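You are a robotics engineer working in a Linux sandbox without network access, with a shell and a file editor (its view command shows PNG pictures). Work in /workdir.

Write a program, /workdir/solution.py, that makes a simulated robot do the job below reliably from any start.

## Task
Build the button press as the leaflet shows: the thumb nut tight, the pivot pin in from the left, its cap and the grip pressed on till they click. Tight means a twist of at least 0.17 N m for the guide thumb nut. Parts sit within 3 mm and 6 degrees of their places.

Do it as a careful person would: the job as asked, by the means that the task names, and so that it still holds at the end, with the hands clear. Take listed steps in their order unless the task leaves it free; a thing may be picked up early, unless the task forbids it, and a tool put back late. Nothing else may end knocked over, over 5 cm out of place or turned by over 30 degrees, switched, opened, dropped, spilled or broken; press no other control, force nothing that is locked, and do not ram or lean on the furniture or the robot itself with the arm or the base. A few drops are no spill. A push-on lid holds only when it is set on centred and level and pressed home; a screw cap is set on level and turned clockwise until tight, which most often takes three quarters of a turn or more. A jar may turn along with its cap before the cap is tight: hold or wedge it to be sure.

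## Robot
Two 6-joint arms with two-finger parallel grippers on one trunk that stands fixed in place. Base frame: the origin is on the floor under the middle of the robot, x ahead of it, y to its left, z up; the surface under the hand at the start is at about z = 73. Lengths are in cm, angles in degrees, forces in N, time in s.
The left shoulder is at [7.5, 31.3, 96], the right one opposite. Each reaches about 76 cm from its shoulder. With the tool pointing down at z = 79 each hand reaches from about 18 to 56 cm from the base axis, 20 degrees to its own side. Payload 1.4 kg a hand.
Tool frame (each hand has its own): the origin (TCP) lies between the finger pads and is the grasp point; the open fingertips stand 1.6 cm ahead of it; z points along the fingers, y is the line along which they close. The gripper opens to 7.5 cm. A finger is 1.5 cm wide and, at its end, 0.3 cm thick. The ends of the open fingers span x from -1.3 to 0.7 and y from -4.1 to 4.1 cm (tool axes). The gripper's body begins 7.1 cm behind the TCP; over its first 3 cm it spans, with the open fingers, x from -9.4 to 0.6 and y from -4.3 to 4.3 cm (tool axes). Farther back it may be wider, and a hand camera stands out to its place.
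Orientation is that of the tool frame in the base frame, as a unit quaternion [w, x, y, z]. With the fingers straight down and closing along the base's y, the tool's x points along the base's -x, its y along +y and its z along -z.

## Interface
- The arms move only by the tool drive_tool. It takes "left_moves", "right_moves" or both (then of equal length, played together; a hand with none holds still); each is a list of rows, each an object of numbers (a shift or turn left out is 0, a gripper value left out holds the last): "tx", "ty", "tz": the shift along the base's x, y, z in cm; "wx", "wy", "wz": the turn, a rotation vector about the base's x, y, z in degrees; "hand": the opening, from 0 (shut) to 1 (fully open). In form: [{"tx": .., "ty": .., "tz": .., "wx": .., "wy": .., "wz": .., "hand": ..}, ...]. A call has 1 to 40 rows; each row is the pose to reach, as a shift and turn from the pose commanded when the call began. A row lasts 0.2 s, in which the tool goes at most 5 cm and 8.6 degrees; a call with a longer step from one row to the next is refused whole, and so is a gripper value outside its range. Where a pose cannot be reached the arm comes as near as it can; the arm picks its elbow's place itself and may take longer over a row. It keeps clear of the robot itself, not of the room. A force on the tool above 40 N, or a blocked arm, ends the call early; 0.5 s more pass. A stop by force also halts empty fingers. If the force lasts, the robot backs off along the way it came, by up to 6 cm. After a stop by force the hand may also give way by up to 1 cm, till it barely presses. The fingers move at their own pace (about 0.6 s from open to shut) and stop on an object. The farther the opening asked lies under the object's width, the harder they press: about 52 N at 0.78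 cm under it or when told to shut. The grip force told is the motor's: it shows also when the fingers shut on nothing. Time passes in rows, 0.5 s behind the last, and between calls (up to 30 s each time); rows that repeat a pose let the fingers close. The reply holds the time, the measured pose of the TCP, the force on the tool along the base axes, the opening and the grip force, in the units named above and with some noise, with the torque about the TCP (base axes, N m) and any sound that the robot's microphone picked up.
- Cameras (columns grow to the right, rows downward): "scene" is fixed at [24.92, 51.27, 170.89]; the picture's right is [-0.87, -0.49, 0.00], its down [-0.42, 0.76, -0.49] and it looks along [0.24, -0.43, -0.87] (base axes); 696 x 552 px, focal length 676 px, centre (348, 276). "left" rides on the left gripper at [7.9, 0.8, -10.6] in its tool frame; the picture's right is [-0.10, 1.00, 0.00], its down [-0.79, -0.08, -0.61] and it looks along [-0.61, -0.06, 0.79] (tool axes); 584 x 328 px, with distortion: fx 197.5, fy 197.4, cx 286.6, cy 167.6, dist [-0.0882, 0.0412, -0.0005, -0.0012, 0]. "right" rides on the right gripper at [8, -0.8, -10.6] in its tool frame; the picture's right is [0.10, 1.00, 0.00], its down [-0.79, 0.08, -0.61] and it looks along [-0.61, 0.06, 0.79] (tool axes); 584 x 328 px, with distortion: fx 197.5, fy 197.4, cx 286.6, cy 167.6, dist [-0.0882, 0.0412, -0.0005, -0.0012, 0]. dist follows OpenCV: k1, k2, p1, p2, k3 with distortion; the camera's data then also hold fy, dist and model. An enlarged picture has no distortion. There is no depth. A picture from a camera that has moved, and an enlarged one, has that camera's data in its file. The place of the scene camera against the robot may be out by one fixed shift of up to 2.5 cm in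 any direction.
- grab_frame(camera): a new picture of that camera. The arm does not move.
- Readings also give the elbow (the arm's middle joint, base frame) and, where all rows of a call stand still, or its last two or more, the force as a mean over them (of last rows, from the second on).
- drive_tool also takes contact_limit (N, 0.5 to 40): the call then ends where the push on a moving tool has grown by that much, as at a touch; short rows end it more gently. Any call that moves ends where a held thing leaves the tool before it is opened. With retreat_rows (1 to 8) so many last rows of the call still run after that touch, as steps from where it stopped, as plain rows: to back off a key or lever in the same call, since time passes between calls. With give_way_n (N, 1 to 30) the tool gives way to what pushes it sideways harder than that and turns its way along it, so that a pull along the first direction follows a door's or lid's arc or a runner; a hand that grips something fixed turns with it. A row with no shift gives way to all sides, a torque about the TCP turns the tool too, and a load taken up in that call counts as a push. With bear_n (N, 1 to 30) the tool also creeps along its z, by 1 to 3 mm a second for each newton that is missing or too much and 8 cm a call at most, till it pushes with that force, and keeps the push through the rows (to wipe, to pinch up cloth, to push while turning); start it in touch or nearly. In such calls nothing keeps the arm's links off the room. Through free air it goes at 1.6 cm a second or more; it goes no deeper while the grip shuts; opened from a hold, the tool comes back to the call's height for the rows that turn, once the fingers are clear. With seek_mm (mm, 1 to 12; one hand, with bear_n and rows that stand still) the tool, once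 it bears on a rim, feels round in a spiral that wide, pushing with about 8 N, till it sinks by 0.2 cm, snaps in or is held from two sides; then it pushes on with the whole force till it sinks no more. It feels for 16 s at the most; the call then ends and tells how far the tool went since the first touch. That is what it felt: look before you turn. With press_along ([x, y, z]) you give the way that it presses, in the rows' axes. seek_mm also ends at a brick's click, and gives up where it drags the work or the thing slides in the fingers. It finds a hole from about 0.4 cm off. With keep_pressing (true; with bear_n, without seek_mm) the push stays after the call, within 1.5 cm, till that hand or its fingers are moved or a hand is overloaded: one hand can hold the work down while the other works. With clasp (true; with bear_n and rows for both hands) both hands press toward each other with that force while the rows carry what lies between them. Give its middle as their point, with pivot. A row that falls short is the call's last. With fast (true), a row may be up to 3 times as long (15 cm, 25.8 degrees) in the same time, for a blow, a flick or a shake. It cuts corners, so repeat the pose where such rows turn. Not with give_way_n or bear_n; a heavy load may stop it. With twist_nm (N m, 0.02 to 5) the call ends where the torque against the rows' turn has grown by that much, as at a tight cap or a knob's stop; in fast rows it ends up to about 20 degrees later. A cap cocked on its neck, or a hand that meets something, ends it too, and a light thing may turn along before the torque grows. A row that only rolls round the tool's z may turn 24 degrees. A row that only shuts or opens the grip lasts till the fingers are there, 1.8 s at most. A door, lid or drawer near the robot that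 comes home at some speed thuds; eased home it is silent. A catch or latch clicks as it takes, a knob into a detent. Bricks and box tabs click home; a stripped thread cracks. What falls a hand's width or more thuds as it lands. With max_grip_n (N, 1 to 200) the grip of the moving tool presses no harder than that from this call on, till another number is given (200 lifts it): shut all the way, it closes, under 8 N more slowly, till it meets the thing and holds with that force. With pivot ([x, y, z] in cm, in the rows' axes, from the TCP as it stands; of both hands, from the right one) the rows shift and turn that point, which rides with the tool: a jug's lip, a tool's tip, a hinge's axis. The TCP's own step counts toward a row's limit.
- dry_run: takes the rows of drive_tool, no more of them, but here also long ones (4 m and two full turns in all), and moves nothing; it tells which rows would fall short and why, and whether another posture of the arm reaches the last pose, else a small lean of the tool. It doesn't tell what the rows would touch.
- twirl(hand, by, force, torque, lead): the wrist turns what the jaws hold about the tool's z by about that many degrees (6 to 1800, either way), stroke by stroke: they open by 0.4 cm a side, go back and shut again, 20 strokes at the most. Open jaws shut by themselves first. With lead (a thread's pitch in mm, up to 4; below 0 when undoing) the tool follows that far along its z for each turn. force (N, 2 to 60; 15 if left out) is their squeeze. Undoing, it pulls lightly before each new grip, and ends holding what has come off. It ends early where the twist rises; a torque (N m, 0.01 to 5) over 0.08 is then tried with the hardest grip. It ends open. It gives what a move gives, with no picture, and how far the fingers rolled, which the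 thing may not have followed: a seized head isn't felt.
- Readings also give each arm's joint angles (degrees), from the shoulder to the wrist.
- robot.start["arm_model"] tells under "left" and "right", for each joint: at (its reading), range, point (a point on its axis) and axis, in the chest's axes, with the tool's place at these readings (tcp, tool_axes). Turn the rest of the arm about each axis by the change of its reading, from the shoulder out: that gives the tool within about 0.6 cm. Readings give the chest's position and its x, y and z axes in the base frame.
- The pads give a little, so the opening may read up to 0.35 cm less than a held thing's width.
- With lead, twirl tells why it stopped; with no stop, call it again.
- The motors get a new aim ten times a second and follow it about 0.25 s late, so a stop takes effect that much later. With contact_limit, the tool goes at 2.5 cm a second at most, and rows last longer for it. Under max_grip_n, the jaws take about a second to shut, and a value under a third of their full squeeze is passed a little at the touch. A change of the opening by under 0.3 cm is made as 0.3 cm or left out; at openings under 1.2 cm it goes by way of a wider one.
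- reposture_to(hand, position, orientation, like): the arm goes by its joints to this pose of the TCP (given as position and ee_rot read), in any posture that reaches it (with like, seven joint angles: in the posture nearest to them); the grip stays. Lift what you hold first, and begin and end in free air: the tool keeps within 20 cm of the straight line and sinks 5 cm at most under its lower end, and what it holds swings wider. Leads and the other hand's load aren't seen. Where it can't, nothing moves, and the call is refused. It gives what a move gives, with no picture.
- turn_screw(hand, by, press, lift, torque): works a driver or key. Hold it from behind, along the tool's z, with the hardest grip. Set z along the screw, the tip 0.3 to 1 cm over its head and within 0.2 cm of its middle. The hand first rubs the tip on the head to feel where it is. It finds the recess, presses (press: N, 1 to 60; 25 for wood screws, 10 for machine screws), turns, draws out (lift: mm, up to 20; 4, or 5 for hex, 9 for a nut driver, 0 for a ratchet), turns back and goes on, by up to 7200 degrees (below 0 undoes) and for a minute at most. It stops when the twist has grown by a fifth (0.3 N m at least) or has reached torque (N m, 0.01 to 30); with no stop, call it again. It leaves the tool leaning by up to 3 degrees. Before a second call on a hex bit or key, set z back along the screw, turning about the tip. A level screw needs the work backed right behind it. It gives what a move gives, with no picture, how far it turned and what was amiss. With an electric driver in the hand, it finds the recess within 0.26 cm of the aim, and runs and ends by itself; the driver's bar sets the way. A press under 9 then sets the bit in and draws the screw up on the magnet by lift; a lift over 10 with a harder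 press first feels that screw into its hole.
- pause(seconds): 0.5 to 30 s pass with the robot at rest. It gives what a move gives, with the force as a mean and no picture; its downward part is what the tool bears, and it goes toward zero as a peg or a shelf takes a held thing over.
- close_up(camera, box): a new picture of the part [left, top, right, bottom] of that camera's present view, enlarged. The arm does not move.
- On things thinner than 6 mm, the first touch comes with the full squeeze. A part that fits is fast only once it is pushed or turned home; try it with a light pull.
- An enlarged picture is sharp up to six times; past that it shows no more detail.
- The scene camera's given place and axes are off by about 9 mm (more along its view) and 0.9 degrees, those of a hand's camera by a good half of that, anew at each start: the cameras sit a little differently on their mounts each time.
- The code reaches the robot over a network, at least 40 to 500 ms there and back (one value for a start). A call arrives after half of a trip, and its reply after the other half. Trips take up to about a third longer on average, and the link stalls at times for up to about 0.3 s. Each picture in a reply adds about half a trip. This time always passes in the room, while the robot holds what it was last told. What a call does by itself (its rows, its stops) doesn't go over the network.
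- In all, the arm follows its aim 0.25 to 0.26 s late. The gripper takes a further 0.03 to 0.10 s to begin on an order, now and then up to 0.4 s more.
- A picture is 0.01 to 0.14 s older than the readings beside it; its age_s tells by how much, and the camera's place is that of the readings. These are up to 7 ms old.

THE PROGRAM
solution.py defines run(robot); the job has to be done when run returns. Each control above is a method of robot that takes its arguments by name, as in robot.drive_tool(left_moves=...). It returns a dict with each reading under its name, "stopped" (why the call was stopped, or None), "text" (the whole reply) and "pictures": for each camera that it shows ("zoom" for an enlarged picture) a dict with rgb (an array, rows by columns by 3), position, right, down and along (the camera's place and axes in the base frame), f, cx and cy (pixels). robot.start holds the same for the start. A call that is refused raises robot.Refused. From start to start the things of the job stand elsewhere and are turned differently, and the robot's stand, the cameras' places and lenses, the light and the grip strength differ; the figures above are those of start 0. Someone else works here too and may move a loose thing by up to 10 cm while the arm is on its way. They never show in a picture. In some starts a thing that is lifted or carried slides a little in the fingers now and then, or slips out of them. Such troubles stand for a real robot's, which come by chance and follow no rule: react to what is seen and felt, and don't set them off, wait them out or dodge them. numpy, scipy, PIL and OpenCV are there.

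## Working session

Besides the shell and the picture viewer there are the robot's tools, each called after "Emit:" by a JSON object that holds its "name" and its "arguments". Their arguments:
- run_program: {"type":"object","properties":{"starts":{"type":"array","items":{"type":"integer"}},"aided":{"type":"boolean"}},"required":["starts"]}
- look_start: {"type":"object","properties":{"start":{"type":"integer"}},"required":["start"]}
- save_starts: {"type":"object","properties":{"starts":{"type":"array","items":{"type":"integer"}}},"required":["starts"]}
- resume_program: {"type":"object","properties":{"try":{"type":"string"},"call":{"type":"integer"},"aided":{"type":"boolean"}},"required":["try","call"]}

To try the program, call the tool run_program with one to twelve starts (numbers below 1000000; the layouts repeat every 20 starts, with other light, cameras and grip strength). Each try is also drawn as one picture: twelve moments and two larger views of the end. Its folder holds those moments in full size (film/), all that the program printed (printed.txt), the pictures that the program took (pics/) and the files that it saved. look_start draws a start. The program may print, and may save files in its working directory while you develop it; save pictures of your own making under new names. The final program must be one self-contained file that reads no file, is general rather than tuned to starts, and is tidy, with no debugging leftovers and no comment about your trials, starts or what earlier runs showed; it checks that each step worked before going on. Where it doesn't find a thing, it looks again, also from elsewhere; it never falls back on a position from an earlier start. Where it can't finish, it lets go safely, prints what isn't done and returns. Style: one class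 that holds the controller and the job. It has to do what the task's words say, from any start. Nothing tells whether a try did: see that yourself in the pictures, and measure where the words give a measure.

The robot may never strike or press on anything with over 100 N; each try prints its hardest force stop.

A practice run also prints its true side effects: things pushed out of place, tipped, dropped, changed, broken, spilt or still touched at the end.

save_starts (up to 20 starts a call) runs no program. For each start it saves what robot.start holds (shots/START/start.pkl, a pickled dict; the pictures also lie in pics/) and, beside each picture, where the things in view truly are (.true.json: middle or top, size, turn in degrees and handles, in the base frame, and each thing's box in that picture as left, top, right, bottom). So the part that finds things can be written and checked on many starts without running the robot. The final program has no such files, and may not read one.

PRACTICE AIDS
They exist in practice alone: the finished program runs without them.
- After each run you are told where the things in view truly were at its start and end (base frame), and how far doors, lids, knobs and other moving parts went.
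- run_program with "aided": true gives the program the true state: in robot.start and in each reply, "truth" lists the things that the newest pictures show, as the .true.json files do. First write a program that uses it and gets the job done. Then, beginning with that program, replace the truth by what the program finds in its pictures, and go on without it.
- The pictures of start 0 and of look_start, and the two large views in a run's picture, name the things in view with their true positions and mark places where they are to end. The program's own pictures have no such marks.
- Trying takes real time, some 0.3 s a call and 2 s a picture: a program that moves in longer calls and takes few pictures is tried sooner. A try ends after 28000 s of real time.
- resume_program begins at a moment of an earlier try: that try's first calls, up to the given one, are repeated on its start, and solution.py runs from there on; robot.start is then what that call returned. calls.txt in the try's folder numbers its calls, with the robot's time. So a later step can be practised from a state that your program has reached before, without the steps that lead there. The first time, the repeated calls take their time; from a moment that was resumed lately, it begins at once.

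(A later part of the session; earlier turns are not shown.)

```bash
cd /workdir; sed -n 1,330p src/d_core.py
```

```text
# ---------------------------------------------------------------- the controller and the job

# What the pictures teach, in blocks of six numbers: each arm's joint offsets, backlash, passing play,
# camera mount and the place of its load, then the places of the scene camera, the frame and the part in focus.
BLOCKS = {name: slice(6 * i, 6 * i + 6) for i, name in enumerate(
    [f'{hand} {kind}' for hand in SIDE for kind in ('joints', 'backlash', 'play', 'mount', 'load')] + ['scene', 'frame', 'focus'])}
PLAY = .13
ARM_DOUBT = [1, 1, 1, 2.5, 2.5, 3] + [.1] * 6 + [PLAY] * 6 + [.4, .4, .4, .5, .5, .5] + [0] * 6
FIRST_DOUBT = np.array(ARM_DOUBT * 2 + [1.5, 1.5, 2, 1, 1, 1] + [5, 5, .2, .1, .1, 10] + [0] * 6)
LOOSE = trust_of(1.5, 1.5, 1.5, 4, 4, 4)
USUAL_LAG = np.array([[-.45, -.9, -.5, -.6, -.55, -.3], [.45, .7, .6, .5, .55, .3]])  # degrees, turning down and up


class PressBuilder:
    def __init__(self, robot):
        self.robot = robot
        self.state, self.spread = 0 * FIRST_DOUBT, np.diag(FIRST_DOUBT ** 2)
        self.read, self.gap, self.grip, self.heard = {}, {}, {}, ''
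        self.flank = {hand: np.zeros(6) for hand in SIDE}
        self.note(robot.start)
        self.aim = {hand: forward(hand, q) for hand, q in self.read.items()}
        self.lag = {hand: USUAL_LAG.copy() for hand in SIDE}
        self.lens = robot.start['pictures']
        self.mounts = {hand: inverse(self.aim[hand]) @ self.told_camera(self.lens[hand]) for hand in SIDE}
        self.white = {name: np.median(lens['rgb'], (0, 1)) for name, lens in self.lens.items()}
        self.frame_anchor, self.front = None, 0.
        self.loose, self.last_seen = {}, {}
        self.seated, self.tried, self.fast, self.faint = {}, set(), set(), set()
        self.held, self.focus = {}, None
        self.fixtures, self.unsure, self.refuted = [], [], []
        self.failed = {hand: [] for hand in SIDE}
        self.random = np.random.default_rng(0)

    # ------------------------------------------------------------ readings and estimates

    def note(self, reply):
        """Takes in the readings of a reply."""
        self.heard += ''.join(line for line in reply.get('text', '').splitlines() if line.startswith('heard'))
        for hand in SIDE:
            if hand + '_position' in reply:
                R = Rotation.from_quat(np.roll(reply[hand + '_ee_rot'], -1)).as_matrix()
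                self.note_pose(hand, pose(R, reply[hand + '_position']))
                self.gap[hand], self.grip[hand] = reply[hand + '_finger_gap'], reply[hand + '_gripper_force']
        return reply

    def note_pose(self, hand, T):
        q = joints_for(hand, T)[0]
        kept = np.exp(-np.maximum(np.abs(q - self.read.get(hand, q)) - .08, 0) / 3)
        play = BLOCKS[hand + ' play']
        self.state[play] *= kept
        self.spread[play] *= kept[:, None]
        self.spread[:, play] *= kept
        self.spread[play, play] += np.diag(PLAY ** 2 * (1 - kept ** 2))
        self.read[hand] = q

    @staticmethod
    def told_camera(picture):
        axes = np.array([picture['right'], picture['down'], picture['along']]).T
        return pose(Rotation.from_matrix(axes).as_matrix(), picture['position'])

    def note_flanks(self, hand):
        """Works out on which side of its backlash each joint's torque holds it."""
        q = self.read[hand]
        lead = joints_for(hand, self.aim[hand])[0] - q - self.lag[hand].mean(0)
        torque = STIFFNESS * np.radians(lead + give(hand, q, (-3.8, 0, -10), 7.5 * Z)) + [0, 5, 4, 0, 0, 0]
        self.flank[hand] = np.tanh(torque / .25)

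    def offsets(self, hand):
        return self.state[BLOCKS[hand + ' joints']]

    def joints(self, hand, state=None):
        """The true joint angles."""
        state = self.state if state is None else state
        offsets, backlash, play = (state[..., BLOCKS[f'{hand} {kind}']] for kind in ('joints', 'backlash', 'play'))
        return self.read[hand] + offsets + play - (.2 + backlash) * self.flank[hand]

    def lead(self, hand):
        """By how much each joint's aim leads it."""
        return joints_for(hand, self.aim[hand])[0] + self.offsets(hand) - self.joints(hand)

    def tool(self, hand):
        return forward(hand, self.joints(hand))

    def mount(self, hand, state=None):
        return nudge(self.mounts[hand], (self.state if state is None else state)[..., BLOCKS[hand + ' mount']])

    def camera(self, name, state=None):
        state = self.state if state is None else state
        if name == 'scene':
            return nudge(self.told_camera(self.lens[name]), state[..., BLOCKS[name]])
        return forward(name, self.joints(name, state)) @ self.mount(name, state)

    def frame(self, state=None):
        return nudge(self.frame_anchor, (self.state if state is None else state)[..., BLOCKS['frame']])

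    def level(self):
        """The table's height."""
        return TABLE if self.frame_anchor is None else self.frame()[2, 3]

    def unsettle_frame(self, cm, degrees, guess=None):
        """Allows for the frame having slid or turned on the table."""
        block = BLOCKS['frame']
        if guess is not None:
            slid = between(self.frame(), guess)
            self.frame_anchor = self.frame() @ pose(turn(2, slid[5]), [slid[0], slid[1], 0])
            self.state[block] = 0
        self.spread[block, block] += np.diag([cm, cm, 0, 0, 0, degrees]) ** 2

    def work(self, state=None):
        """The frame's pose, shifted as far as the part in focus is off its seat."""
        state = self.state if state is None else state
        seat = PARTS[self.focus].seat if self.focus else np.eye(4)
        return nudge(self.frame(state) @ seat, state[..., BLOCKS['focus']]) @ inverse(seat)

    def focus_on(self, name):
        """Has the pictures correct the place of that seated part from now on, or of none."""
        self.focus, block = name, BLOCKS['focus']
        self.state[block] = self.spread[block] = self.spread[:, block] = 0
        if name:
            self.state[block] = between(PARTS[name].seat, self.seated[name])
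            self.unsettle_focus(1)

    def unsettle_focus(self, share):
        if self.focus:
            self.spread[BLOCKS['focus'], BLOCKS['focus']] += np.diag(np.multiply(DRIFT[self.focus], share) ** 2)

    def learn(self, predict, seen, information, floor):
        """Kalman update from a pose seen by a camera; a pose that is too surprising is refused."""
        noise = np.linalg.inv(information + .01 * LOOSE) + floor
        state, steps = self.state.copy(), .01 * np.r_[np.zeros((1, len(self.state))), np.eye(len(self.state))]
        for _ in range(3):
            errors = between(seen, predict(state + steps))
            J = (errors[1:] - errors[0]).T / .01
            surprise = J @ (state - self.state) - errors[0]
            weight = np.linalg.inv(J @ self.spread @ J.T + noise)
            gain = self.spread @ J.T @ weight
            state = self.state + gain @ surprise
        if surprise @ weight @ surprise > 45:
            return False
        rest = np.eye(len(state)) - gain @ J
        self.state, self.spread = state, rest @ self.spread @ rest.T + gain @ noise @ gain.T
        return True

    def learn_part(self, view, match, place):
        """Kalman update from the match of a small part; place tells its pose for a state."""
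        measured = inverse(view['camera']) @ match.pose
        sight = inverse(measured)[:3, 3]
        floor = np.diag([.02, .02, .02, .3, .3, .3]) ** 2
        floor[:3, :3] += np.outer(sight, sight) * .013 ** 2
        floor[3:, 3:] += np.eye(3) - np.outer(unit(sight), unit(sight))
        return self.learn(lambda state: inverse(self.camera(view['name'], state)) @ place(state), measured, match.information, floor)

    def load(self, hand, state=None):
        """The pose of the part in a hand."""
        state = self.state if state is None else state
        return nudge(self.camera(hand, state) @ self.held[hand][1], state[..., BLOCKS[hand + ' load']])

    def in_hand(self, hand):
        """The held part's pose in tool axes."""
        return inverse(self.tool(hand)) @ self.load(hand)

    def slip(self, hand, cm, degrees):
        """Covariance of a slip of the held part between the fingers."""
        pinch, lever = np.array(PARTS[self.held[hand][0]].hold) + .7 * Z, np.eye(6)
        lever[:3, 3:] = np.radians(np.cross(pinch, np.eye(3))).T
        J = lever @ np.kron(np.eye(2), self.in_hand(hand)[:3, :3].T) * [cm, .25 * cm, cm, .35 * degrees, degrees, .35 * degrees]
        return J @ J.T

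    def unsettle_load(self, hand, cm, degrees):
        block = BLOCKS[hand + ' load']
        self.spread[block, block] += self.slip(hand, cm, degrees)

    def note_load(self, hand, name, T):
        """Starts the estimate of a part that the fingers have closed on at T."""
        block, P = BLOCKS[hand + ' load'], inverse(self.tool(hand)) @ T
        self.held[hand] = name, inverse(self.mount(hand)) @ shift(-apply(P, PARTS[name].hold + .55 * Z) * Y) @ P
        self.state[block] = self.spread[block] = self.spread[:, block] = 0
        self.unsettle_load(hand, .2, 1.5)

    def place_of(self, name):
        """Where a part is now."""
        for hand, (held, _) in self.held.items():
            if held == name:
                return self.load(hand)
        return self.frame() @ self.seated[name] if name in self.seated else self.loose[name]

    # ------------------------------------------------------------ pictures

    def look(self, name, point=None, radius=0.):
        """A view of that camera, enlarged so that it shows about radius cm around the point."""
        lens = self.lens[name]
        size = np.array(lens['rgb'].shape[1::-1])
        middle = half = size / 2
        if point is not None:
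            seen = apply(inverse(self.camera(name)), point)
            seen[2] = max(seen[2], 3.)
            ray = seen[:2] / seen[2]
            k1, k2 = lens.get('dist', (0, 0))[:2]
            squared = min(ray @ ray, 2.)
            half = size / 2 * np.clip(2 * lens['f'] * radius / seen[2] / size[1], 1 / 6, 1)
            middle = [lens['cx'], lens['cy']] + lens['f'] * ray * (1 + k1 * squared + k2 * squared ** 2)
            middle = np.clip(middle, half, size - half)
        box = [int(round(edge)) for edge in np.r_[middle - half, middle + half]]
        picture = self.note(self.robot.close_up(camera=name, box=box))['pictures']['zoom']
        if name in SIDE:
            self.note_pose(name, self.told_camera(picture) @ inverse(self.mounts[name]))
        view = dict(make_view(picture, self.camera(name)), name=name)
        if point is None:
            table = WORK_AREA[in_view(view, WORK_AREA)]
            if len(table) > 100:
                self.white[name] = np.median(view['rgb'][tuple(project(view, table).astype(int).T[::-1])], 0)
        return dict(view, white=self.white[name])

    def cover(self, camera, without=()):
        """What may hide things from a camera."""
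        hands = [] if 'arms' in without else SIDE
        shapes = [moved(self.tool(hand), finger_shape(self.gap[hand])) for hand in hands]
        shapes += [shadow_of(self.arm_boxes(hand)[1:]) for hand in hands if hand != camera]
        known = [*self.seated, *self.loose, *(name for name, _ in self.held.values())]
        shapes += [moved(self.place_of(name), PARTS[name].shape) for name in known if name not in without]
        if 'frame' not in without and self.frame_anchor is not None:
            shapes.append(moved(self.frame(), FRAME_SHAPE))
        return join(*shapes)

    def covered(self, view, *without):
        return dict(view, camera=self.camera(view['name']), cover=self.cover(view['name'], without))

    def see_frame(self, view, reach=0.):
        """Corrects the estimates from the frame's edges in a view; reach is how far off they may be.

        Only a wide view, searched 2 cm or more, is believed when it says that the frame has moved."""
        name, T, view = view['name'], self.frame(), self.covered(view, 'frame')
        matches = [fit(FRAME_SHAPE, T, view, LOOSE, (7, 4, 2, 1)),
                   search(FRAME_SHAPE, [T], view, 1.2, trust_of(.5, .5, .5, .7, .7, .7), (0, 3, 14), cell=3, tries=2)]
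        if reach or max(match.score for match in matches) < .4:
            eye = view['camera']
            rolled = [eye @ pose(turn(2, a), 2.3 * step * Z) @ inverse(eye) @ T
                      for a in (0, -2.5, 2.5, -5, 5) for step in np.arange(-(reach // 2), reach // 2 + 1)]
            matches.append(search(FRAME_SHAPE, rolled, view, max(reach, 1.2), LOOSE, (0, 3, 14), cell=3, tries=5))
        match = max(matches, key=lambda match: match.score - .006 * np.linalg.norm(between(T, match.pose)[3:]))
        if match.score < .36 or match.count < 60:
            return False
        measured = inverse(view['camera']) @ match.pose
        for _ in range(2):
            if self.learn(lambda state: inverse(self.camera(name, state)) @ self.frame(state), measured,
                          match.information, np.diag([.01, .01, .01, .03, .03, .03]) ** 2):
                return True
            if match.score < .45 or reach < 2:
                break
            self.unsettle_frame(.7, 3)
        return False

    def look_at_frame(self, hand, point, radius, reach=0.):
        """Sees the frame around a point with a hand's camera, in a wider view if need be."""
        return self.see_frame(self.look(hand, point, radius), reach) or self.see_frame(self.look(hand, point, 20), 2.)

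    def see_focus(self, camera, point, radius, reach=.5):
        """Corrects the place of the part in focus; tells whether it is there, or None if the camera can't see its place."""
        name = self.focus
        part, view = PARTS[name], self.covered(self.look(camera, point, radius), name)
        guesses = self.work() @ part.seat @ pose(turn(2, [0, -1.5, 1.5, -3, 3] if name == 'lever' else [0]))
        if len(outline(part.shape, guesses[0], view)) < 40:
            return None
        match = search(part.shape, guesses, view, reach, trust_of(*DRIFT[name]), part.hold, tries=4 + len(guesses))
        seen = match.score > .36 and match.count > 25 and self.learn_part(view, match, lambda state: self.work(state) @ part.seat)
        self.seated[name] = nudge(part.seat, self.state[BLOCKS['focus']])
        return seen

    def see_fingers(self, hand):
        """Corrects the hand camera's mount from a view of the fingers."""
        view = self.look(hand, apply(self.tool(hand), (0, 0, -.5)), 3.6)
        guesses = [shift(view['camera'][:3, 2] * depth) @ self.tool(hand) for depth in (0, -.6, .6)]
        match = search(finger_edges(self.gap[hand]), guesses, view, 1.2, trust_of(.5, .5, .5, .6, .6, .6), (0, 0, 0), cell=4)
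        return match.score > .6 and self.learn(lambda state: inverse(self.mount(hand, state)), inverse(view['camera']) @ match.pose,
                                                match.information, np.diag([.03, .02, .03, .15, .15, .15]) ** 2)

    # ------------------------------------------------------------ free room

    def arm_boxes(self, hand, q=None):
        q = self.joints(hand) if q is None else q
        side, wide = SIDE[hand], self.gap[hand] / 2
        boxes = [box_of((-2.5, .7), (-wide - .8, wide + .8), (-1.4, 1.6)), box_of((-6, .7), (-wide - 2, wide + 2), (-4, -1.4)),
                 box_of((-9.4, .7), (-max(4.3, wide + 3.3), max(4.3, wide + 3.3)), (-10.1, -4)), post(3.4, (-21, -10), -4.4),
                 box_of((7.3, 10.1), (.8 * side - 1.4, .8 * side + 1.4), (-13.1, -10.3)), box_of((-1, 8), (-1, 1), (-13, -11.8))]
        knots = arm_balls(hand, q)[[0, 5, 6, 11, 12, 13]]
        return boxes_at(forward(hand, q), boxes) + [bar(*link) for link in zip(knots, knots[1:], (4.5, 6, 5.3, 3.6, 3.6))]

    def obstacles(self, hand, without=()):
        """Boxes around all that this hand must not touch."""
        boxes = [box_of((0, 120), (-120, 120), (50, self.level())), *TRUNK, *self.fixtures]
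        if 'frame' not in without and self.frame_anchor is not None:
            boxes += boxes_at(self.frame(), FRAME_BOXES)
        if 'arm' not in without:
            boxes += self.arm_boxes(OTHER[hand])
        for name in [*self.seated, *self.loose]:
            if name not in without:
                boxes += boxes_at(self.place_of(name), PARTS[name].boxes)
        return boxes

    def unknown(self):
        """The room that things not yet found may take."""
        return [box_of((0, 120), (-120, 120), (50, self.level() + TALLEST))] if self.missing() else []

    def load_balls(self, hand):
        """Balls along the part that a hand holds."""
        if hand not in self.held:
            return np.zeros((0, 5))
        rows = []
        for box in boxes_at(self.in_hand(hand), PARTS[self.held[hand][0]].boxes):
            radius = box.half.min()
            spans = [np.linspace(radius - half, half - radius, 1 + int(2 * half / max(radius, 1)) * (half > radius)) for half in box.half]
            rows += [(*p, radius, .3) for p in apply(box.pose, np.stack(np.meshgrid(*spans), -1).reshape(-1, 3))]
        return np.array(rows)

    def room(self, hand, q, gap, boxes, loaded=False):
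        """Spare room at joint angles: as a share of what is ample for close work, and in cm."""
        balls = hand_balls(hand, gap)
        camera = len(balls) - 1
        if loaded:
            balls = np.r_[balls, self.load_balls(hand)]
        links, points = arm_balls(hand, q), apply(forward(hand, q), balls[:, :3])
        spare = distance(np.concatenate([points, links[..., 3:, :]], -2), boxes) - np.r_[balls[:, 3], [LINK_RADIUS] * 11]
        share = (spare / np.r_[balls[:, 4], [1.5] * 11]).min(-1)
        to_forearm = np.linalg.norm(links[..., 6:12, :] - points[..., camera, None, :], axis=-1).min(-1) - 6
        upper = links[..., 5:6, :] - links[..., :1, :]
        points = points - links[..., :1, :]
        points -= upper * np.clip((points * upper).sum(-1, keepdims=True) / UPPER_ARM ** 2, 0, 1)
        to_upper_arm = (np.linalg.norm(points, axis=-1) - balls[:, 3]).min(-1) - LINK_RADIUS
        return np.min([share, to_forearm, to_upper_arm / 1.5], 0), np.min([spare.min(-1), 7 * to_forearm, to_upper_arm], 0)
```

```bash
cd /workdir; sed -n 331,640p src/d_core.py
```

```text
    def spare_angle(self, hand, q):
        q = q - self.offsets(hand)
        return np.minimum(np.minimum(q - LOWEST, HIGHEST - q).min(-1), (q[..., 2] - ELBOW_BEND - 18) / 2)

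    def reach(self, hand, T):
        """Joint angles for true tool poses, and the degrees that are spare."""
        q, spare = joints_for(hand, T)
        return q, np.where(spare < -10, spare, self.spare_angle(hand, q))

    def way_out(self, hand, q, gap, boxes):
        """A short straight way from close work to free air."""
        T = forward(hand, q)
        share, cm = self.room(hand, q, gap, boxes, True)
        if cm > 2:
            return q[None]
        back = -T[:3, 2]
        flat = unit(back * [1, 1, 0])
        ways = unit([back, Z, back + Z, flat + .3 * Z, flat, back + .6 * T[:3, 0], back - .6 * T[:3, 0], -X + .3 * Z, -X + Z])
        qs, spare = self.reach(hand, shift(ways[:, None] * np.arange(15)[:, None]) @ T)
        shares, cms = self.room(hand, qs, gap, boxes, True)
        good = np.minimum.accumulate(np.minimum(spare - min(1, spare[0, 0]), shares - min(.1, share - .2)), 1) >= 0
        worth = np.where(good, np.minimum(cms, 2.2) + np.minimum.accumulate(np.minimum(shares, 1), 1) - .03 * np.arange(15), -99)
        way, steps = np.unravel_index(worth.argmax(), worth.shape)
        return qs[way, :steps + 1]

    def route(self, hand, start, goal, gap, boxes):
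        """Corners of a way through free air between two postures, found by trees that grow from both ends."""
        ends = np.array([start, goal])
        worlds = [(world, self.room(hand, ends, gap, world, True)[1]) for world in (boxes, self.unknown()) if world]
        margin, ceiling = 3., forward(hand, ends)[:, 2, 3].max() + 3

        def inland(qs):
            """How far a load is from where it could fall off the table, or far."""
            x, y, z = forward(hand, qs)[:, :3, 3].T
            return np.c_[x - TABLE_FRONT - 3, 50 - np.abs(y), ceiling - z] * (hand in self.held)

        def advance(a, b):
            """The farthest posture on the straight way from a to b up to which there is room."""
            qs = np.linspace(a, b, 3 + int(np.abs((b - a) * SWEEP).sum() / 3.5))
            for first in range(1, len(qs), 12):
                part = qs[first:first + 12]
                gain = margin ** 2 / 120 * np.abs(part[:, None] - ends).max(2) - .25
                free = np.all([self.room(hand, part, gap, world, True)[1] > np.minimum(margin, (at_ends + gain).min(1))
                               for world, at_ends in worlds], 0) & (inland(part) > np.minimum(inland(ends).min(0), 0) - 1).all(1)
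                if not free.all():
                    return qs[max(first + free.argmin() - 2, 0)]
            return b

        def straightened(way):
            for last in range(len(way) - 1, 0, -1):
                if last == 1 or advance(way[0], way[last]) is way[last]:
                    return way[:1] + straightened(way[last:])
            return way

        if advance(start, goal) is goal:
            return [start, goal]
        trees = [[start]], [[goal]]
        for attempt in range(700):
            margin, width, ceiling = max(3 - attempt / 200, 1.2), min(12 + attempt / 4, 45), ceiling + .06
            via = start + self.random.random() * (goal - start) + width * (self.random.normal(size=6) - [0, .5, 0, 0, 0, 0])
            via, ways = np.clip(via, np.maximum(LOWEST + 5, [-100, -90, 36, -90, -90, -120]), np.minimum(HIGHEST - 5, [100] + [180] * 5)), []
            for tree in trees[::(-1) ** attempt]:
                way = min(tree, key=lambda way: np.sum(((way[-1] - via) * SWEEP) ** 2))
                reached = advance(way[-1], via)
                if reached is not via and np.abs(reached - way[-1]).max() < 2:
                    break
                tree.append(way + [reached])
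                ways.append(tree[-1])
                via = reached
            if len(ways) == 2 and ways[0][-1] is ways[1][-1]:
                out, back = ways[::(-1) ** attempt]
                way = straightened(out + back[-2::-1])
                way = [q for a, b in zip(way, way[1:]) for q in np.linspace(a, b, 4)[:3]] + [goal]
                return straightened(straightened(way[::-1])[::-1])
        raise Trouble(f'no free way for the {hand} hand')

    # ------------------------------------------------------------ motion

    def drive(self, aims, gaps=None, **options):
        """Plays aims (for each hand, poses as the motors read them) and gaps as rows; tells whether all were played."""
        count = len(next(iter(aims.values())))
        paths, sources = {hand: [] for hand in aims}, []
        for i in range(count):
            steps = {hand: (paths[hand][-1] if i else self.aim[hand], aims[hand][i]) for hand in aims}
            sizes = np.array([np.linalg.norm(between(*step).reshape(2, 3), axis=1) for step in steps.values()])
            sources += [i] * (1 + int((sizes / [4.8, 8.3]).max()))
            for hand, step in steps.items():
                paths[hand] += list(blend(*step, sources.count(i)))
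        for first in range(0, len(sources), 40):
            moves, chunk = {}, slice(first, first + 40)
            for hand, path in paths.items():
                rows, origin = np.array(path[chunk]), self.aim[hand]
                values = np.c_[rows[:, :3, 3] - origin[:3, 3], rotvec(rows[:, :3, :3] @ origin[:3, :3].T)]
                if gaps and hand in gaps:
                    values = np.c_[values, np.clip(np.broadcast_to(gaps[hand], count)[sources[chunk]] / FULL_GAP, 0, 1)]
                moves[hand + '_moves'] = [dict(zip(('tx', 'ty', 'tz', 'wx', 'wy', 'wz', 'hand'), row)) for row in values.tolist()]
            try:
                reply = self.note(self.robot.drive_tool(**moves, **options))
            except self.robot.Refused as refusal:
                raise Trouble(f'a move was refused: {refusal}') from refusal
            short = 'out of reach' in reply['text']
            for hand, path in paths.items():
                self.aim[hand] = forward(hand, self.read[hand]) if reply['stopped'] or short else path[chunk][-1]
                if short:
                    self.aim_here(hand, reply)
                self.note_flanks(hand)
            if reply['stopped'] or short:
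                return False
        return True

    def aim_here(self, hand, reply):
        """Makes the pose that a reply tells of the commanded one."""
        try:
            self.note(self.robot.reposture_to(hand=hand, position=reply[hand + '_position'], orientation=reply[hand + '_ee_rot'],
                                              like=reply[hand + '_joint angles']))
        except self.robot.Refused:
            self.aim[hand] = forward(hand, self.read[hand] + self.lag[hand].mean(0))

    def burden(self, hand, q):
        """By how much the joints' aims must lead to bear the held part."""
        if hand not in self.held:
            return np.zeros(6)
        name = self.held[hand][0]
        return give(hand, q, apply(self.in_hand(hand), balance_of(name)), WEIGHT[name] * Z)

    def aims_for(self, hand, qs):
        """Joint aims that lead the joints through qs by as much as their friction and their load hold them back."""
        at = self.joints(hand) - self.offsets(hand)
        aim = at + self.lag[hand].mean(0)
        aims, ways = [], np.zeros(6)
        for q in qs - self.offsets(hand):
            going = np.abs(q - at) > .06
            ways = np.where(going, np.sign(q - at), ways)
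            at = np.where(going, q, at)
            aim = np.where(going, at + np.where(ways > 0, self.lag[hand][1], self.lag[hand][0]), aim)
            aims.append(np.clip(aim + self.burden(hand, at), LOWEST, HIGHEST))
        return np.array(aims), ways

    def follow(self, hand, qs, gap=None, free=True, **options):
        """Goes through joint angles, a row each; in free air it learns how far the joints lag."""
        before = self.joints(hand)
        aims, ways = self.aims_for(hand, qs)
        done = self.drive({hand: forward(hand, aims)}, None if gap is None else {hand: gap}, **options)
        if done and free:
            lag, lead = self.lag[hand], self.lead(hand) - self.burden(hand, self.joints(hand))
            for j in np.flatnonzero(ways):
                edge = int(ways[j] > 0)
                stuck = abs(self.joints(hand)[j] - before[j]) < .12 and len(qs) < 3
                change = np.clip(lead[j] - lag[edge, j], -.6, .6)
                lag[:, j] += change * np.where(np.arange(2) == edge, .5, 0 if stuck else .2)
                lag[1 - edge, j] = lag[edge, j] - ways[j] * np.clip(lag[1, j] - lag[0, j], .3, 3)
            np.clip(lag, -2.5, 2.5, lag)
        return done

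    def paced(self, hand, corners, speed, boxes=()):
        """Rows along a way through joint angles, starting and ending gently, and slower near the boxes."""
        dense = np.vstack([np.linspace(a, b, 30) for a, b in zip(corners, corners[1:])])
        T = forward(hand, dense)
        steps = between(T[:-1], T[1:]).reshape(-1, 2, 3)
        speed = speed * np.clip(self.room(hand, dense[1:], self.gap[hand], boxes, True)[1] / 5, .45, 1)
        length = np.r_[0, np.cumsum((np.linalg.norm(steps, axis=2) / [4.4, 7.6]).max(1) / speed + 1e-9)]
        count = int(np.ceil(length[-1] + 1.2))
        pace = np.minimum(np.minimum(np.arange(count) + 1, count - np.arange(count)) * .4, 1)
        marks = np.cumsum(pace) / pace.sum() * length[-1]
        return np.array([np.interp(marks, length, column) for column in dense.T]).T

    def travel(self, hand, goal, gap=None, without=()):
        """Goes to a posture around all obstacles, and sets the fingers' gap on the way."""
        boxes = self.obstacles(hand, without)
        self.lag[hand] = np.clip(self.lag[hand], USUAL_LAG - .5, USUAL_LAG + .5)
        for _ in range(3):
            out = self.way_out(hand, self.joints(hand), self.gap[hand], boxes)
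            into = self.way_out(hand, goal, self.gap[hand] if gap is None else gap, boxes)[::-1]
            corners = self.route(hand, out[-1], into[0], max(self.gap[hand], gap or 0), boxes)
            first = self.paced(hand, out, .4) if len(out) > 1 else out[:0]
            rest = np.vstack([self.paced(hand, corners, 1., boxes)] + ([self.paced(hand, into, .3)] if len(into) > 1 else []))
            if gap is None or not len(first):
                done = self.follow(hand, np.r_[first, rest], gap)
            else:
                done = self.follow(hand, first) and self.follow(hand, rest, gap)
            if done:
                return
            self.check_load(hand)
        raise Trouble(f'the {hand} hand was stopped on its way')

    def check_load(self, hand):
        if hand in self.held:
            name = self.held[hand][0]
            if self.gap[hand] < max(width_of(name, inverse(self.in_hand(hand))) - .7, .2):
                self.forget(name)
                raise Lost(f'the {name} slipped out of the {hand} hand')

    def slide(self, hand, T, step=.8, gap=None, free=True, **options):
        """Moves the tool straight to a pose."""
        here = self.tool(hand)
        size = np.linalg.norm(between(here, T).reshape(2, 3), axis=1) / [step, 4 * step]
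        return self.follow(hand, joints_for(hand, blend(here, T, 1 + int(size.max())))[0], gap, free, **options)

    def correct(self, hand, T, point, axis=None, within=.06, force=None):
        """One small step that takes a point of the tool to where the pose T has it; False if it is there already.

        Joints stick below a fifth of a degree, so only those with more to do are moved."""
        weight = np.diag([1 / within] * 3 + [1 / .9] * 3)
        if axis is not None:
            weight[:3, :3] -= .6 * np.outer(axis, axis) / within
        q, here = self.joints(hand), self.tool(hand)
        error = weight @ np.r_[apply(T, point) - apply(here, point), rotvec(T[:3, :3] @ here[:3, :3].T)]
        J, choices = weight @ jacobian(hand, q, point), []
        for pattern in range(1, 64):
            used = (pattern >> np.arange(6)) & 1 > 0
            step = np.zeros(6)
            step[used] = np.linalg.lstsq(J[:, used], error, rcond=1e-3)[0]
            if np.abs(step[used]).min() > .17:
                choices.append((np.sum((error - J @ step) ** 2) + .13 ** 2 * np.sum(J[:, used] ** 2), step))
        if not choices or np.linalg.norm(error.reshape(2, 3), axis=1).max() < 1:
            return False
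        q = q + min(choices, key=lambda choice: choice[0])[1]
        if force is None:
            self.follow(hand, q[None])
        else:
            self.push(hand, forward(hand, q), point, [force])
        return True

    def settle(self, hand, T, point=(0, 0, 0), axis=None, within=.06, tries=4):
        """Corrects the tool till a point of it is where the pose T has it; along axis it may be further off."""
        for _ in range(tries):
            if not self.correct(hand, T, point, axis, within):
                break

    def push(self, hand, T, point, forces, torque=(0, 0, 0), **options):
        """Aims at the tool poses T while a point of the tool pushes with the forces, a row each."""
        return self.drive({hand: self.pushing(hand, T, point, forces, torque)}, **options)

    def pushing(self, hand, T, point, forces, torque=(0, 0, 0)):
        qs = np.broadcast_to(joints_for(hand, T)[0], (len(forces), 6))
        leads = [give(hand, q, point, *load) for q, *load in zip(qs, forces, np.broadcast_to(torque, (len(qs), 3)))]
        return forward(hand, np.clip(self.aims_for(hand, qs)[0] + leads, LOWEST, HIGHEST))

    def trace(self, hand, T, P, keys):
        """Moves the pose P, which rides with the tool, by keys of: rows, shift and turn from T, and force, in the axes of T."""
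        keys = np.array([np.r_[0, between(T, self.tool(hand) @ P), 0, 0, 0], *keys], float)
        marks = np.cumsum(keys[:, 0])
        rows = np.array([np.interp(np.arange(1, marks[-1] + 1), marks, column) for column in keys.T[1:]]).T
        self.push(hand, nudge(T, rows[:, :6]) @ inverse(P), P[:3, 3], rows[:, 6:] @ T[:3, :3].T)

    def set_gap(self, hand, gap, **options):
        self.drive({hand: self.aim[hand][None]}, {hand: gap}, **options)

    def gripping(self, hand):
        return self.gap[hand] > .5 and self.grip[hand] > 5

    def park(self, hand):
        """Folds an arm away to its side."""
        folded = np.array([75. * SIDE[hand], -53, 133, 20, 0, 0])
        if np.abs(self.joints(hand) - folded).max() > 8:
            self.travel(hand, folded)

    def park_both(self):
        """Folds both arms away, as far as they get."""
        for hand in [*SIDE] * 2:
            with suppress(Trouble):
                self.park(hand)

    # ------------------------------------------------------------ viewpoints

    def viewpoints(self, hand, point, distances, count=400, without=()):
        """Postures in free air from which the hand's camera looks at a point."""
        draw = self.random.uniform
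        R = tool_axes(heading(point - arm_base(hand)) + draw(-70, 70, count), draw(-5, 75, count), draw(-90, 90, count))
        eye = (pose(R) @ self.mount(hand))[:, :3]
        sight = unit(eye[..., 2] - .25 * eye[..., 1])
        q, spare = self.reach(hand, pose(R, point - sight * draw(*distances, (count, 1)) - eye[..., 3]))
        q = q[spare > 5]
        return q[self.room(hand, q, self.gap[hand], self.obstacles(hand, without) + self.unknown(), True)[1] > 3]

    def calibrate(self, hand, count=5):
        """Learns an arm's errors from views of its fingers and of the frame."""
        centre = apply(self.frame(), (0, 4, 13))
        choices = self.viewpoints(hand, centre, (23, 32), 900)
        choices = choices[forward(hand, choices)[:, 2, 3] > TABLE + 19]
        taken, good, mounted = [], 0, False
        while good < count:
            if len(taken) > 2 * count or not len(choices):
                raise Trouble(f'the {hand} camera does not see the frame')
            near = np.abs(choices - self.joints(hand)).max(1)
            novel = np.min([np.linalg.norm((choices - q) * [2, 1, 1, 1, 1.3, .8], axis=1) for q in taken], 0) if taken else 0
            taken.append(choices[np.argmax(novel - .5 * near)])
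            self.travel(hand, taken[-1], 5.)
            mounted = mounted or self.see_fingers(hand)
            good += self.see_frame(self.look(hand, centre, 13), 5. if good < 2 else 0.)

    def watch(self, hand, point, marks, anew):
        """Puts the free hand where its camera sees a point and some marks near it across this hand's line of sight."""
        helper = OTHER[hand]
        solids, line = self.cover(helper, [self.held[hand][0], self.focus])['solids'], point - self.camera(hand)[:3, 3]
        last = point - self.camera(helper)[:3, 3]

        def worth(q):
            eye = (forward(helper, q) @ self.mount(helper))[:3, 3]
            seen = 1 - hidden(marks, eye, solids).mean() - .5 * (anew and angle(point - eye, last) < 25)
            return 3 * seen + np.sin(np.radians(angle(point - eye, line))) - np.linalg.norm(point - eye) / 30

        here = apply(inverse(self.camera(helper)), point)
        if np.abs(here[:2] / here[2] + [0, .3]).max() < .4 and here[2] > 0 and worth(self.joints(helper)) > 2.9:
            return
        choices = self.viewpoints(helper, point, (16, 27), 700)
        choices = choices[self.room(helper, choices, self.gap[helper], self.arm_boxes(hand), True)[1] > 4][:60]
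        for q in sorted(choices, key=lambda q: np.abs(q - self.joints(helper)).max() / 300 - worth(q))[:1]:
            self.travel(helper, q, 6.)
```

```bash
cd /workdir; cat src/c_things.py; sed -n 250,280p src/f_parts.py
```

```text
# ---------------------------------------------------------------- the press and its parts
# Frame axes: origin on the table under the ram, x to the right and y to the back of the press.

TABLE, TABLE_FRONT = 73., 30.
WORK_AREA = np.array([(x, y, TABLE) for x in range(32, 75, 2) for y in range(-60, 43, 2)])
WOOD = (-9, 12.5), (-6, 14.5), (.38, 3.5)
PLATE = (-4.5, 10), (-3.5, 13), (3.5, 5.7)
ARM = (-1.95, 1.95), (-2.1, 7.37), (14.5, 17.5)
CHEEK = (.89, 1.95), (3.62, 7.37), (17.5, 24.2)
STOP = (-.89, .89), (4.35, 7.37), (17.5, 21.73)
COLUMN = (-1.95, 1.95), (7.25, 12.5), (5.7, 17.5)
PIVOT = np.array([0, 5.5, 22.87])
STUD = np.array([6.64, 0, 7.85])
DOWEL = np.array([8.83, 0, 6.68])
FRAME_MIDDLE = np.array([1.75, 4.25, 0])


def frame_shape():
    (_, side), (nose, _), (under, top) = ARM
    (slot, _), (front, back), (_, crown) = CHEEK
    deck, (near, far) = PLATE[2][1], COLUMN[1]
    shapes = [brick(*PLATE), block(*np.array(WOOD) + [.06, -.06]), block(*ARM), block(*STOP),
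              wire([(-side, front, top), (-side, nose, top), (side, nose, top), (side, front, top)]),
              wire([(-side, near - .5, under), (-side, nose, under), (side, nose, under), (side, near - .5, under)]),
              wire(loop(*STOP[:2], STOP[2][1])), ring(1.04, (0, 0, top)), ring(.64, (0, 0, deck)),
              hull([(x, y, z) for x in (.1 - side, side - .1) for y, z in
                    [(near + .1, deck), (far - .1, deck), (far - .5, 13.5), (9.8, top - .7), (near + .1, top)]])]
    shapes += [lathe([(r, deck), (r, at[2])], (at[0], 0, 0)) for r, at in ((.27, STUD), (.3, DOWEL))]
    for s in (-1, 1):
        x = sorted((s * slot, s * side))
        shapes += [block(x, *CHEEK[1:]), wire(loop(x, CHEEK[1], crown)),
                   wire([(s * side, nose, under), (s * side, nose, top)]),
                   wire([(x[0], front, crown), (x[0], front, top), (x[1], front, top), (x[1], front, crown)]),
                   wire([(s * side, back, top), (s * side, back, crown)]),
                   wire([(s * slot, back, STOP[2][1]), (s * slot, back, crown)]),
                   ring(.44, PIVOT + s * side * X, X), ring(.44, PIVOT + s * slot * X, X),
                   rod((s * (side - .5), near + .5, deck + .5), (s * (side - .5), near + .5, 12), .5)]
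    x, y, z = np.array(WOOD) + [.3, -.3]
    for level in z:
        corners = loop(x, y, level)
        shapes += [rod(a, b, .3) for a, b in zip(corners, corners[1:])]
    return join(*shapes)


FRAME_SHAPE = frame_shape()
FRAME_BOXES = [box_of(*WOOD), box_of(*PLATE), box_of(*ARM), box_of(*COLUMN), box_of(ARM[0], *CHEEK[1:]),
               post(.3, (5.7, STUD[2]), STUD[0]), post(.3, (5.7, DOWEL[2]), DOWEL[0])]

# A part's origin is its leading end: it goes to its seat along its own -z, the last depth cm inside something.
# width is what the fingers close on, and the fingertips stay above hold (in the part's z).
Part = namedtuple('Part', 'shape boxes height width hold seat depth spins')


def turned_part(profile, rings, posts, width, hold, seat, depth, smooth=False):
    shape = join(lathe(profile, smooth=smooth), *[ring(r, (0, 0, z)) for r, z in rings])
    return Part(shape, [post(r, z) for r, *z in posts], profile[-1][1], width, (0, 0, hold), seat, depth, None)


PARTS = {
    'die': turned_part([(.6, 0), (.6, 1.1), (1.2, 1.1), (1.2, 2.47), (1.05, 2.7)], [(.85, 2.71)],
                       [(.6, 0, 1.1), (1.2, 1.1, 2.7)], 2.4, 1.35, shift(0, 0, 4.6), 1.1),
    'guide': Part(join(brick((-3.8, 3.1), (-2.2, 2.2), (0, .54), .15), brick((-3.8, -3.09), (-2.2, 2.2), (.54, 2.16), .15),
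                       ring(.38, (0, 0, .54)), ring(.38, (2.2, 0, .54))),
                  [box_of((-3.8, 3.1), (-2.2, 2.2), (0, .54)), box_of((-3.8, -3.09), (-2.2, 2.2), (0, 2.16))],
                  2.16, 4.4, (-3.35, 0, .3), shift(STUD[0], 0, 5.7), 2.15, (0, 180)),
    'nut': turned_part([(.64, 0), (.64, .75), (1.265, .75), (1.265, 1.8), (1.17, 1.9)], [(.43, 1.91), (.33, -.01)],
                       [(.64, 0, .75), (1.265, .75, 1.9)], 2.53, .65, shift(STUD[0], 0, 6.24), 1.61),
    'bush': turned_part([(.9, 0), (.99, .1), (.99, 2.88), (1.4, 2.88), (1.4, 3.51), (1.325, 3.6)], [(.85, 3.61), (.75, -.01)],
                        [(1, 0, 2.88), (1.4, 2.88, 3.6)], 2.8, 2.2, shift(0, 0, 14.62), 2.88),
    'spring': Part(coil(.97, .26, [0, .55, 6.45, 7], [.11, .13, 2.27, 2.29]), [post(1.1, (0, 2.4))],
                   2.4, 2.2, (0, 0, .6), shift(0, 0, 18.22), 0., None),
    'ram': turned_part([(.54, 0), (.695, .2), (.695, 9), (1.3, 9), (1.3, 9.88), (1.2, 10)], [],
                       [(.7, 0, 9), (1.3, 9, 10)], 2.6, 8.5, shift(0, 0, 11.62), 9.7),
    'lever': Part(join(brick((-.8, .8), (-7.76, 1.8), (0, 2), .2), ring(.46, (.8, 0, 1), X), ring(.46, (-.8, 0, 1), X),
                       lathe([(.49, 7.76), (.49, 16.83), (.36, 17)], (0, 0, 1), -Y)),
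                  [box_of((-.8, .8), (-7.76, 1.8), (0, 2)), box_of((-.5, .5), (-17, -7.76), (.5, 1.5))],
                  2., 1.6, (0, -5.2, .45), shift(0, PIVOT[1], 21.8), 2.4, (90, -90)),
    'pin': turned_part([(.32, 0), (.4, .1), (.4, 5), (1.01, 5), (1.01, 6.29), (.9, 6.4)], [],
                       [(.4, 0, 5), (1.01, 5, 6.4)], 2.02, 5.15, along(-X, PIVOT + 3.05 * X), 5.),
    'cap': turned_part([(1.01, 0), (1.01, 1), (1, 1.45), (.8, 1.7)], [(.85, 1.71), (.42, -.01)], [(1.01, 0, 1.7)],
                       2.02, .3, along(X, PIVOT + 1.95 * X), 1.1, True),
    'grip': turned_part([(1.09, 0), (1.09, 4.03), (1.5, 4.86), (1.65, 5.54), (1.39, 6.61), (.58, 7.2)], [(.52, -.01)],
                        [(1.09, 0, 4.2), (1.6, 4.2, 7.2)], 2.18, 1.9, along(-Y, PIVOT - 13 * Y), 4., True)}

KNOB = PARTS['grip']._replace(width=3.3, hold=(0, 0, 4.4))  # the grip, held by its ball
PINCH = np.array([0, 0, .8])
MOST_LEAD = 9.6  # degrees; with a joint's aim farther ahead, the arm counts as blocked
FINGERTIP = np.array([0, 0, 1.6])
FIRM_TWIST = .3  # N m

# A stance is the x and y of the frame's middle and its heading; at home both hands reach every seat.
HOME, HOME_SPREAD = np.array([47., -9, -85]), np.array([3.5, 6, 8])
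STANCE_CM = np.array([1, 1, .2])
BASE_RIM = wire(loop(*WOOD[:2], 2), 2.5)['edges'][:, :3]
FEET = np.array(loop((-7.5, 11), (-4.5, 13), 0)[:4])
FRAME_WEIGHT, FRICTION, PAYLOAD = 25., .9, 14.
FOOT_LOADS = np.array([(FRAME_WEIGHT, *loads) for loads in product((0, 1.5, 3, 5.5, 8), repeat=4)
                       if 0 <= FRAME_WEIGHT - sum(loads) <= PAYLOAD])
GRASP_BEARS = np.array([1.6, .45, 1.6])  # N m about the tool's axes
HAUL_GRASPS = np.array([pose(tool_axes(spin, tilt), at) for tilt in range(-20, 81, 10)
                        for at, spins in (((0, 5.5, 21), (0, 90, 180, -90)), ((0, .2, 15.8), (90, -90))) for spin in spins])
BASE_HOLDS = np.array([pose(tool_axes(spin, tilt, roll), (x, y, WOOD[2][1])) @ shift(-FINGERTIP) for spin in range(0, 181, 30)
                       for x, y in ((-7, -4.5), (-2, -4.8), (6, -4.8), (11, -4.8)) for tilt in (0, 15, 30) for roll in (-45, 0, 45)])

TILT = dict(die=-30, guide=-25, nut=0, pin=20, cap=20)  # liked between the tool's z and the part's -z
LIFT = dict(die=2., pin=3.3)  # out of the die block
RELEASE = dict(bush=.9, nut=1.6)  # height over the seat at which the fingers open
SQUEEZE = dict(spring=10)
WEIGHT = dict(die=.65, guide=1.6, nut=.4, bush=.5, spring=.1, ram=1.45, lever=2.7, pin=.5, cap=.1, grip=.4)  # N
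ENTRY = dict(die=(.2, 10), guide=(.1, -6), nut=(.1, -8), bush=(.3, 10), pin=(.12, 10),
             cap=(.12, -10))  # cm short of the middle and degrees of lean with which a part first touches
ENTERED = dict(nut=.3, cap=.3)
DRIFT = {**dict.fromkeys(PARTS, (.12, .12, .5, 1.5, 1.5, .01)), 'guide': (.12, .12, .5, 1.5, 1.5, 2),
         'spring': (.4, .4, .1, .3, .3, .01), 'lever': (.08, .15, .3, 1.5, 1, 2.5),
         'grip': (.3, .1, .5, 1.5, 2, .01)}  # by how much a part that was left at its seat may be off, in its own axes
SEATED_BELOW, SEATED_WITHIN = dict(nut=.9, grip=1.), dict(spring=.55, lever=.2, grip=1.)  # cm, if not the usual
REST_TURNS = dict(guide=range(0, 360, 45), lever=range(-60, 61, 30), grip=range(-60, 61, 30))
HANDY = np.array([42, 35, TABLE])  # for the left hand
DETOUR = 2.  # cost of setting a part down on the way
SEATED_BY = dict(guide=['right'], pin=['left'], cap=['right'])  # at home, only this hand gets to the seat

BLOCK_SIZE = (-8.5, 8.5), (-3, 3), (0, 3.2)
BLOCK_HOLES = np.array([(x, 0, 4.5) for x in (0, -5.5, 5.5)])
PARTS['block'] = Part(brick(*BLOCK_SIZE), [box_of(*BLOCK_SIZE)], 3.2, 6., (0, 0, 0), None, 0., (0,))
STEPS = 'die', 'guide', 'nut', 'bush', 'spring', 'ram', 'lever', 'pin', 'cap', 'grip'
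LIKELY, SURE = .42, .62  # scores of a match
TALLEST = 10.  # of the loose things
BUSY = .006  # clutter that bare table does not reach
ALIKE = 'nut', 'bush', 'spring', 'cap'  # small and round, so that one may be taken for another from afar
IN_BLOCK = dict(die=2.08, pin=.8)  # height at which they stand in the die block
TINT = dict(block='yellow', bush='yellow', nut='yellow', lever='red', cap='black', grip='black')  # all others are grey


def frame_at(stances, level):
    at = np.concatenate([stances[..., :2], 0 * stances[..., 2:] + level], -1)
    return pose(turn(2, stances[..., 2]), at) @ shift(-FRAME_MIDDLE)


def stance_of(T):
    return np.r_[apply(T, FRAME_MIDDLE)[:2], heading(T[:3, 0])]


def stance_gap(start, end):
    gap = end - start
    return np.concatenate([gap[..., :2], wrap(gap[..., 2:])], -1)


def finger_shape(gap):
    """The fingers and their rail as solids, in tool axes."""
    tip, knee, root = FINGER[[0, 4, -1]]
    return join(*[hull([(x, side * (gap / 2 + y), z) for z, low, thick in ends for x in (low, FINGER_EDGE) for y in (0, thick)])
                  for side in (-1, 1) for ends in ((tip, knee), (knee, root))], block((-9.4, .6), (-4.3, 4.3), (-10, -7)))


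def finger_edges(gap):
    """The fingers' outline as their own camera sees it."""
    lines = [([(.65, .308, 1.4), (.65, .761, -1.114), (.65, 2.082, -4.25)], .15), ([(.65, .06, 1.6), (.65, .26, 1.6)], .03),
             ([(-.548, 0, 1.4), (-1.829, .011, 0), (-4.49, .192, -3)], .15)]
    return join(*[wire((np.array(line) + gap / 2 * Y) * [1, side, 1], step) for side in (-1, 1) for line, step in lines])


def grasp_poses(part, tilts, spins):
    """Tool poses in a part's axes: tilted from its -z toward the heading spin."""
    lean = np.sin(np.radians(tilts))
    R = tool_axes(spins, tilts)
    far_end = min(part.height - part.hold[2] - .25, 1.7)
    rise = np.where(np.abs(tilts) <= 90, .62 * np.abs(lean), far_end + (.62 - far_end) * np.abs(lean))
    tip = np.array(part.hold) + rise[..., None] * Z + .7 * lean[..., None] * turn(2, spins)[..., 0]
    return pose(R, tip - 1.6 * R[..., 2])


TILTS = np.r_[-180:-100:10., -100:100:5., 100:180:10.]


def grasp_table(part):
    """A part's grasps by kind; grasps of one kind differ only by a turn that leaves the part the same."""
    spins = part.spins
    grasps = grasp_poses(part, *np.meshgrid(TILTS, np.arange(-180, 180, 10.) if spins is None else spins, indexing='ij'))
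    return grasps if spins is None else grasps.reshape(-1, 1, 4, 4)


GRASPS = {name: grasp_table(part) for name, part in PARTS.items()}
KNOB_GRASPS = grasp_table(KNOB).reshape(-1, 4, 4)


def makeshift_tables(name):
    """Grasps for when the usual ones fail: on the guide's fence or plate, the lever's top and bottom, a short part's ends."""
    part = PARTS[name]
    if name == 'guide':
        return [np.array([[grasp_poses(part._replace(hold=(-3.45, y, .75)), np.array(tilt), spin)]
                          for tilt in range(0, 101, 10) for spin in (90, -90) for y in (0, -1.3 * np.sign(spin))]),
                np.array([[pose(tool_axes(spin, tilt), (x, 0, .27)) @ shift(0, 0, -1.1)]
                          for tilt in range(-180, 180, 15) for spin in (0, 180) for x in (-2, 2)])]
    if name == 'lever':
        return [np.array([[shift(0, 0, 1) @ pose(turn(1, a)) @ shift(0, 0, -.5) @ grasp_poses(part, np.array(tilt), spin)]
                          for a in (90, -90) for spin in (90, -90) for tilt in (0, 10, 20, 30)])]
    ends = pose(turn(2, np.arange(0, 360, 10)), part.height / 2 * Z) @ pose(turn(0, [[90], [-90]])) @ shift(0, 0, -1.1)
    return [ends] if part.height < 5 else []


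def width_of(name, grasp):
    """What the fingers close on in a grasp."""
    if name == 'guide' and abs(grasp[0, 1]) > .7:
        return .71
    return PARTS[name].height if abs(grasp[2, 1]) > .7 else PARTS[name].width


def askew(name, T, skew):
    """Where a part at T comes to lie if the fingers close on it so many degrees askew."""
    return swung(T, np.array(PARTS[name].hold) + .7 * Z, skew)


def opening(width, skew=0):
    """The gap with which the fingers come to a part."""
    return min(width + 2 + abs(skew) / 12, FULL_GAP)


def corners_of(boxes):
    signs = np.array([(x, y, z) for x in (-1, 1) for y in (-1, 0, 1) for z in (-1, 1)])
    return np.vstack([apply(box.pose, signs * box.half) for box in boxes])


def middle_of(name):
    corners = corners_of(PARTS[name].boxes)
    return (corners.min(0) + corners.max(0)) / 2


def size_of(name):
    return np.ptp(corners_of(PARTS[name].boxes), axis=0).max()


def core_of(name):
    """Points inside a part; of the lever, inside its painted bar."""
    steps = np.array(np.meshgrid(*[np.linspace(-.6, .6, 4)] * 3)).reshape(3, -1).T
    return np.vstack([apply(box.pose, steps * box.half) for box in PARTS[name].boxes[:1 if name == 'lever' else 2]])


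def balance_of(name):
    """A part's centre of gravity."""
    return np.average([box.pose[:3, 3] for box in PARTS[name].boxes], 0, [box.half.prod() for box in PARTS[name].boxes])


def settled(name, ups):
    """Where up is in a part's axes once it has toppled to rest from each of these attitudes."""
    arms, steps = balance_of(name) - corners_of(PARTS[name].boxes), .04 * np.array(list(product((0, -1, 1), repeat=3)))
    for _ in range(50):
        tries = unit(ups[:, None] + steps)
        ups = tries[np.arange(len(ups)), (tries @ arms.T).max(2).argmin(1)]
    return ups


def rests_of(name):
    """The poses in which a part rests with its middle over the origin; it is laid out in the first."""
    part, weight, rests = PARTS[name], balance_of(name), []
    for axis in (0,) if part.spins is None else (0, 1):
        R = turn(axis, np.arange(360))
        points = corners_of(part.boxes) if name == 'spring' else contour(part.shape, 999 * np.eye(3)[axis])[:, :3]
        height = ((weight - points) @ R[:, 2].T).max(0)
        steady = (height == minimum_filter1d(height, 21, mode='wrap')) & (height < 6.5)
        rests += [shift((R[a] @ (weight - middle_of(name))) * [1, 1, 0] + height[a] * Z) @ pose(R[a]) @ shift(-weight)
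                  for a in np.flatnonzero(steady) if (a <= 180 or part.spins) and (a or not axis)]
    if name in ('lever', 'spring'):  # these are the same when turned over
        return [rest for rest in rests if rest[[0, 2], 2].min() > -.5]
    if name == 'guide':  # it does not balance on its fence
        return [rest for rest in rests if rest[2, 2] > -.99]
    return rests[1:] + rests[:1] if name == 'grip' else rests


RESTS = {name: rests_of(name) for name in PARTS}
SAFE_RESTS = dict(RESTS, ram=RESTS['ram'][1::-1])  # for setting a part down, the best first


def on_table(points, margin=0):
    """Which points lie where the work may be."""
    return (np.abs(points[:, :2] - [53, -12]) < np.add([29, 54], margin)).all(1)


def scale_of(view):
    """About how many pixels a cm of the table takes in a view."""
    return view['f'] * max(-view['camera'][2, 2], .5) / (view['camera'][2, 3] - TABLE)


def is_round(name, T):
    """Whether a part at T looks the same from all sides."""
    return PARTS[name].spins is None and abs(T[2, 2]) > .9


def swung(T, middle, degrees):
    """The pose turned about the upright through a point of it."""
    centre = apply(T, middle)
    return shift(centre) @ pose(turn(2, degrees)) @ shift(-centre) @ T


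def levelled(T, seen):
    """The pose T, slid over the table and turned about the upright to where it was seen."""
    R = turn(2, rotvec(seen[:3, :3] @ T[:3, :3].T)[2]) @ T[:3, :3]
    return pose(R, [*seen[:2, 3], T[2, 3]])


def level_trust(T, cm, degrees):
    """Trust in the pose of a thing that rests on something level."""
    R = np.kron(np.eye(2), T[:3, :3])
    return R.T @ trust_of(cm, cm, .12, .3, .3, degrees) @ R


# One leg of a part's way: it is taken, maybe askew, and then seated or set down at a place.
Leg = namedtuple('Leg', 'cost hand grasp skew place')
NO_LEG = Leg(np.inf, None, None, 0, None)


class Trouble(Exception):
    """A step did not work."""


class Lost(Trouble):
    """A thing is not where it was."""


        self.see_held(hand)
        tools = shift(np.outer([1.1, .7, .4, .1, -.1, -.3, -.3, -.3], Z)) @ place @ inverse(self.in_hand(hand))
        self.push(hand, tools, (0, 0, 0), np.outer([0, 0, 0, .5, 1, 1.5, 2, 2], -Z))
        self.loose[name] = levelled(place, self.let_go(hand))
        self.faint.discard(name)
        self.slide(hand, self.tool(hand) @ shift(0, 0, -3), .8)

    def leaning_places(self, hand, name, grasp):
        """Where a hand can lean a part on the table so that it settles as nearly as may be the way it was laid out.

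        Returns the degrees that will still be missing, and the place."""
        leans = np.array(list(product(range(-60, 61, 15), range(-40, 51, 10))))
        turns = turn(0, leans[:, 0]) @ tool_axes(0, leans[:, 1]) @ grasp[:3, :3].T
        ups = settled(name, turns[:, 2])
        missing = angle(np.abs(ups) if name == 'lever' else ups, SAFE_RESTS[name][0][2, :3])
        width = width_of(name, grasp)
        points = np.r_[corners_of(PARTS[name].boxes), apply(grasp, hand_balls(hand, width)[:8, :3])]
        for i in np.argsort(missing + angle(turns[:, 2], ups) / 2 + np.linalg.norm(leans, axis=1) / 4)[:25]:
            rest = pose(turns[i], -(points @ turns[i, 2]).min() * Z)
            places, free = self.spots(name, pose(turn(2, [0, 180])) @ rest)
            q, spare = self.reach(hand, places @ grasp)
            worth = np.minimum(spare, 15) + 2 * free - nearest(places[:, :3, 3], [HANDY * [1, SIDE[hand], 1]]) / 2 - 99 * (spare < 4)
            for j in np.argsort(-worth)[:min(20, (spare > 4).sum())]:
                if self.room(hand, q[j], width, self.obstacles(hand, [name, 'arm']))[0] > -1:
                    return missing[i], places[j]
        return np.inf, None

    def lay_down(self, hand):
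        """Lets the held part settle on a free place from an attitude in which it will not stay."""
        name = self.held[hand][0]
        place = self.leaning_places(hand, name, inverse(self.in_hand(hand)))[1]
```

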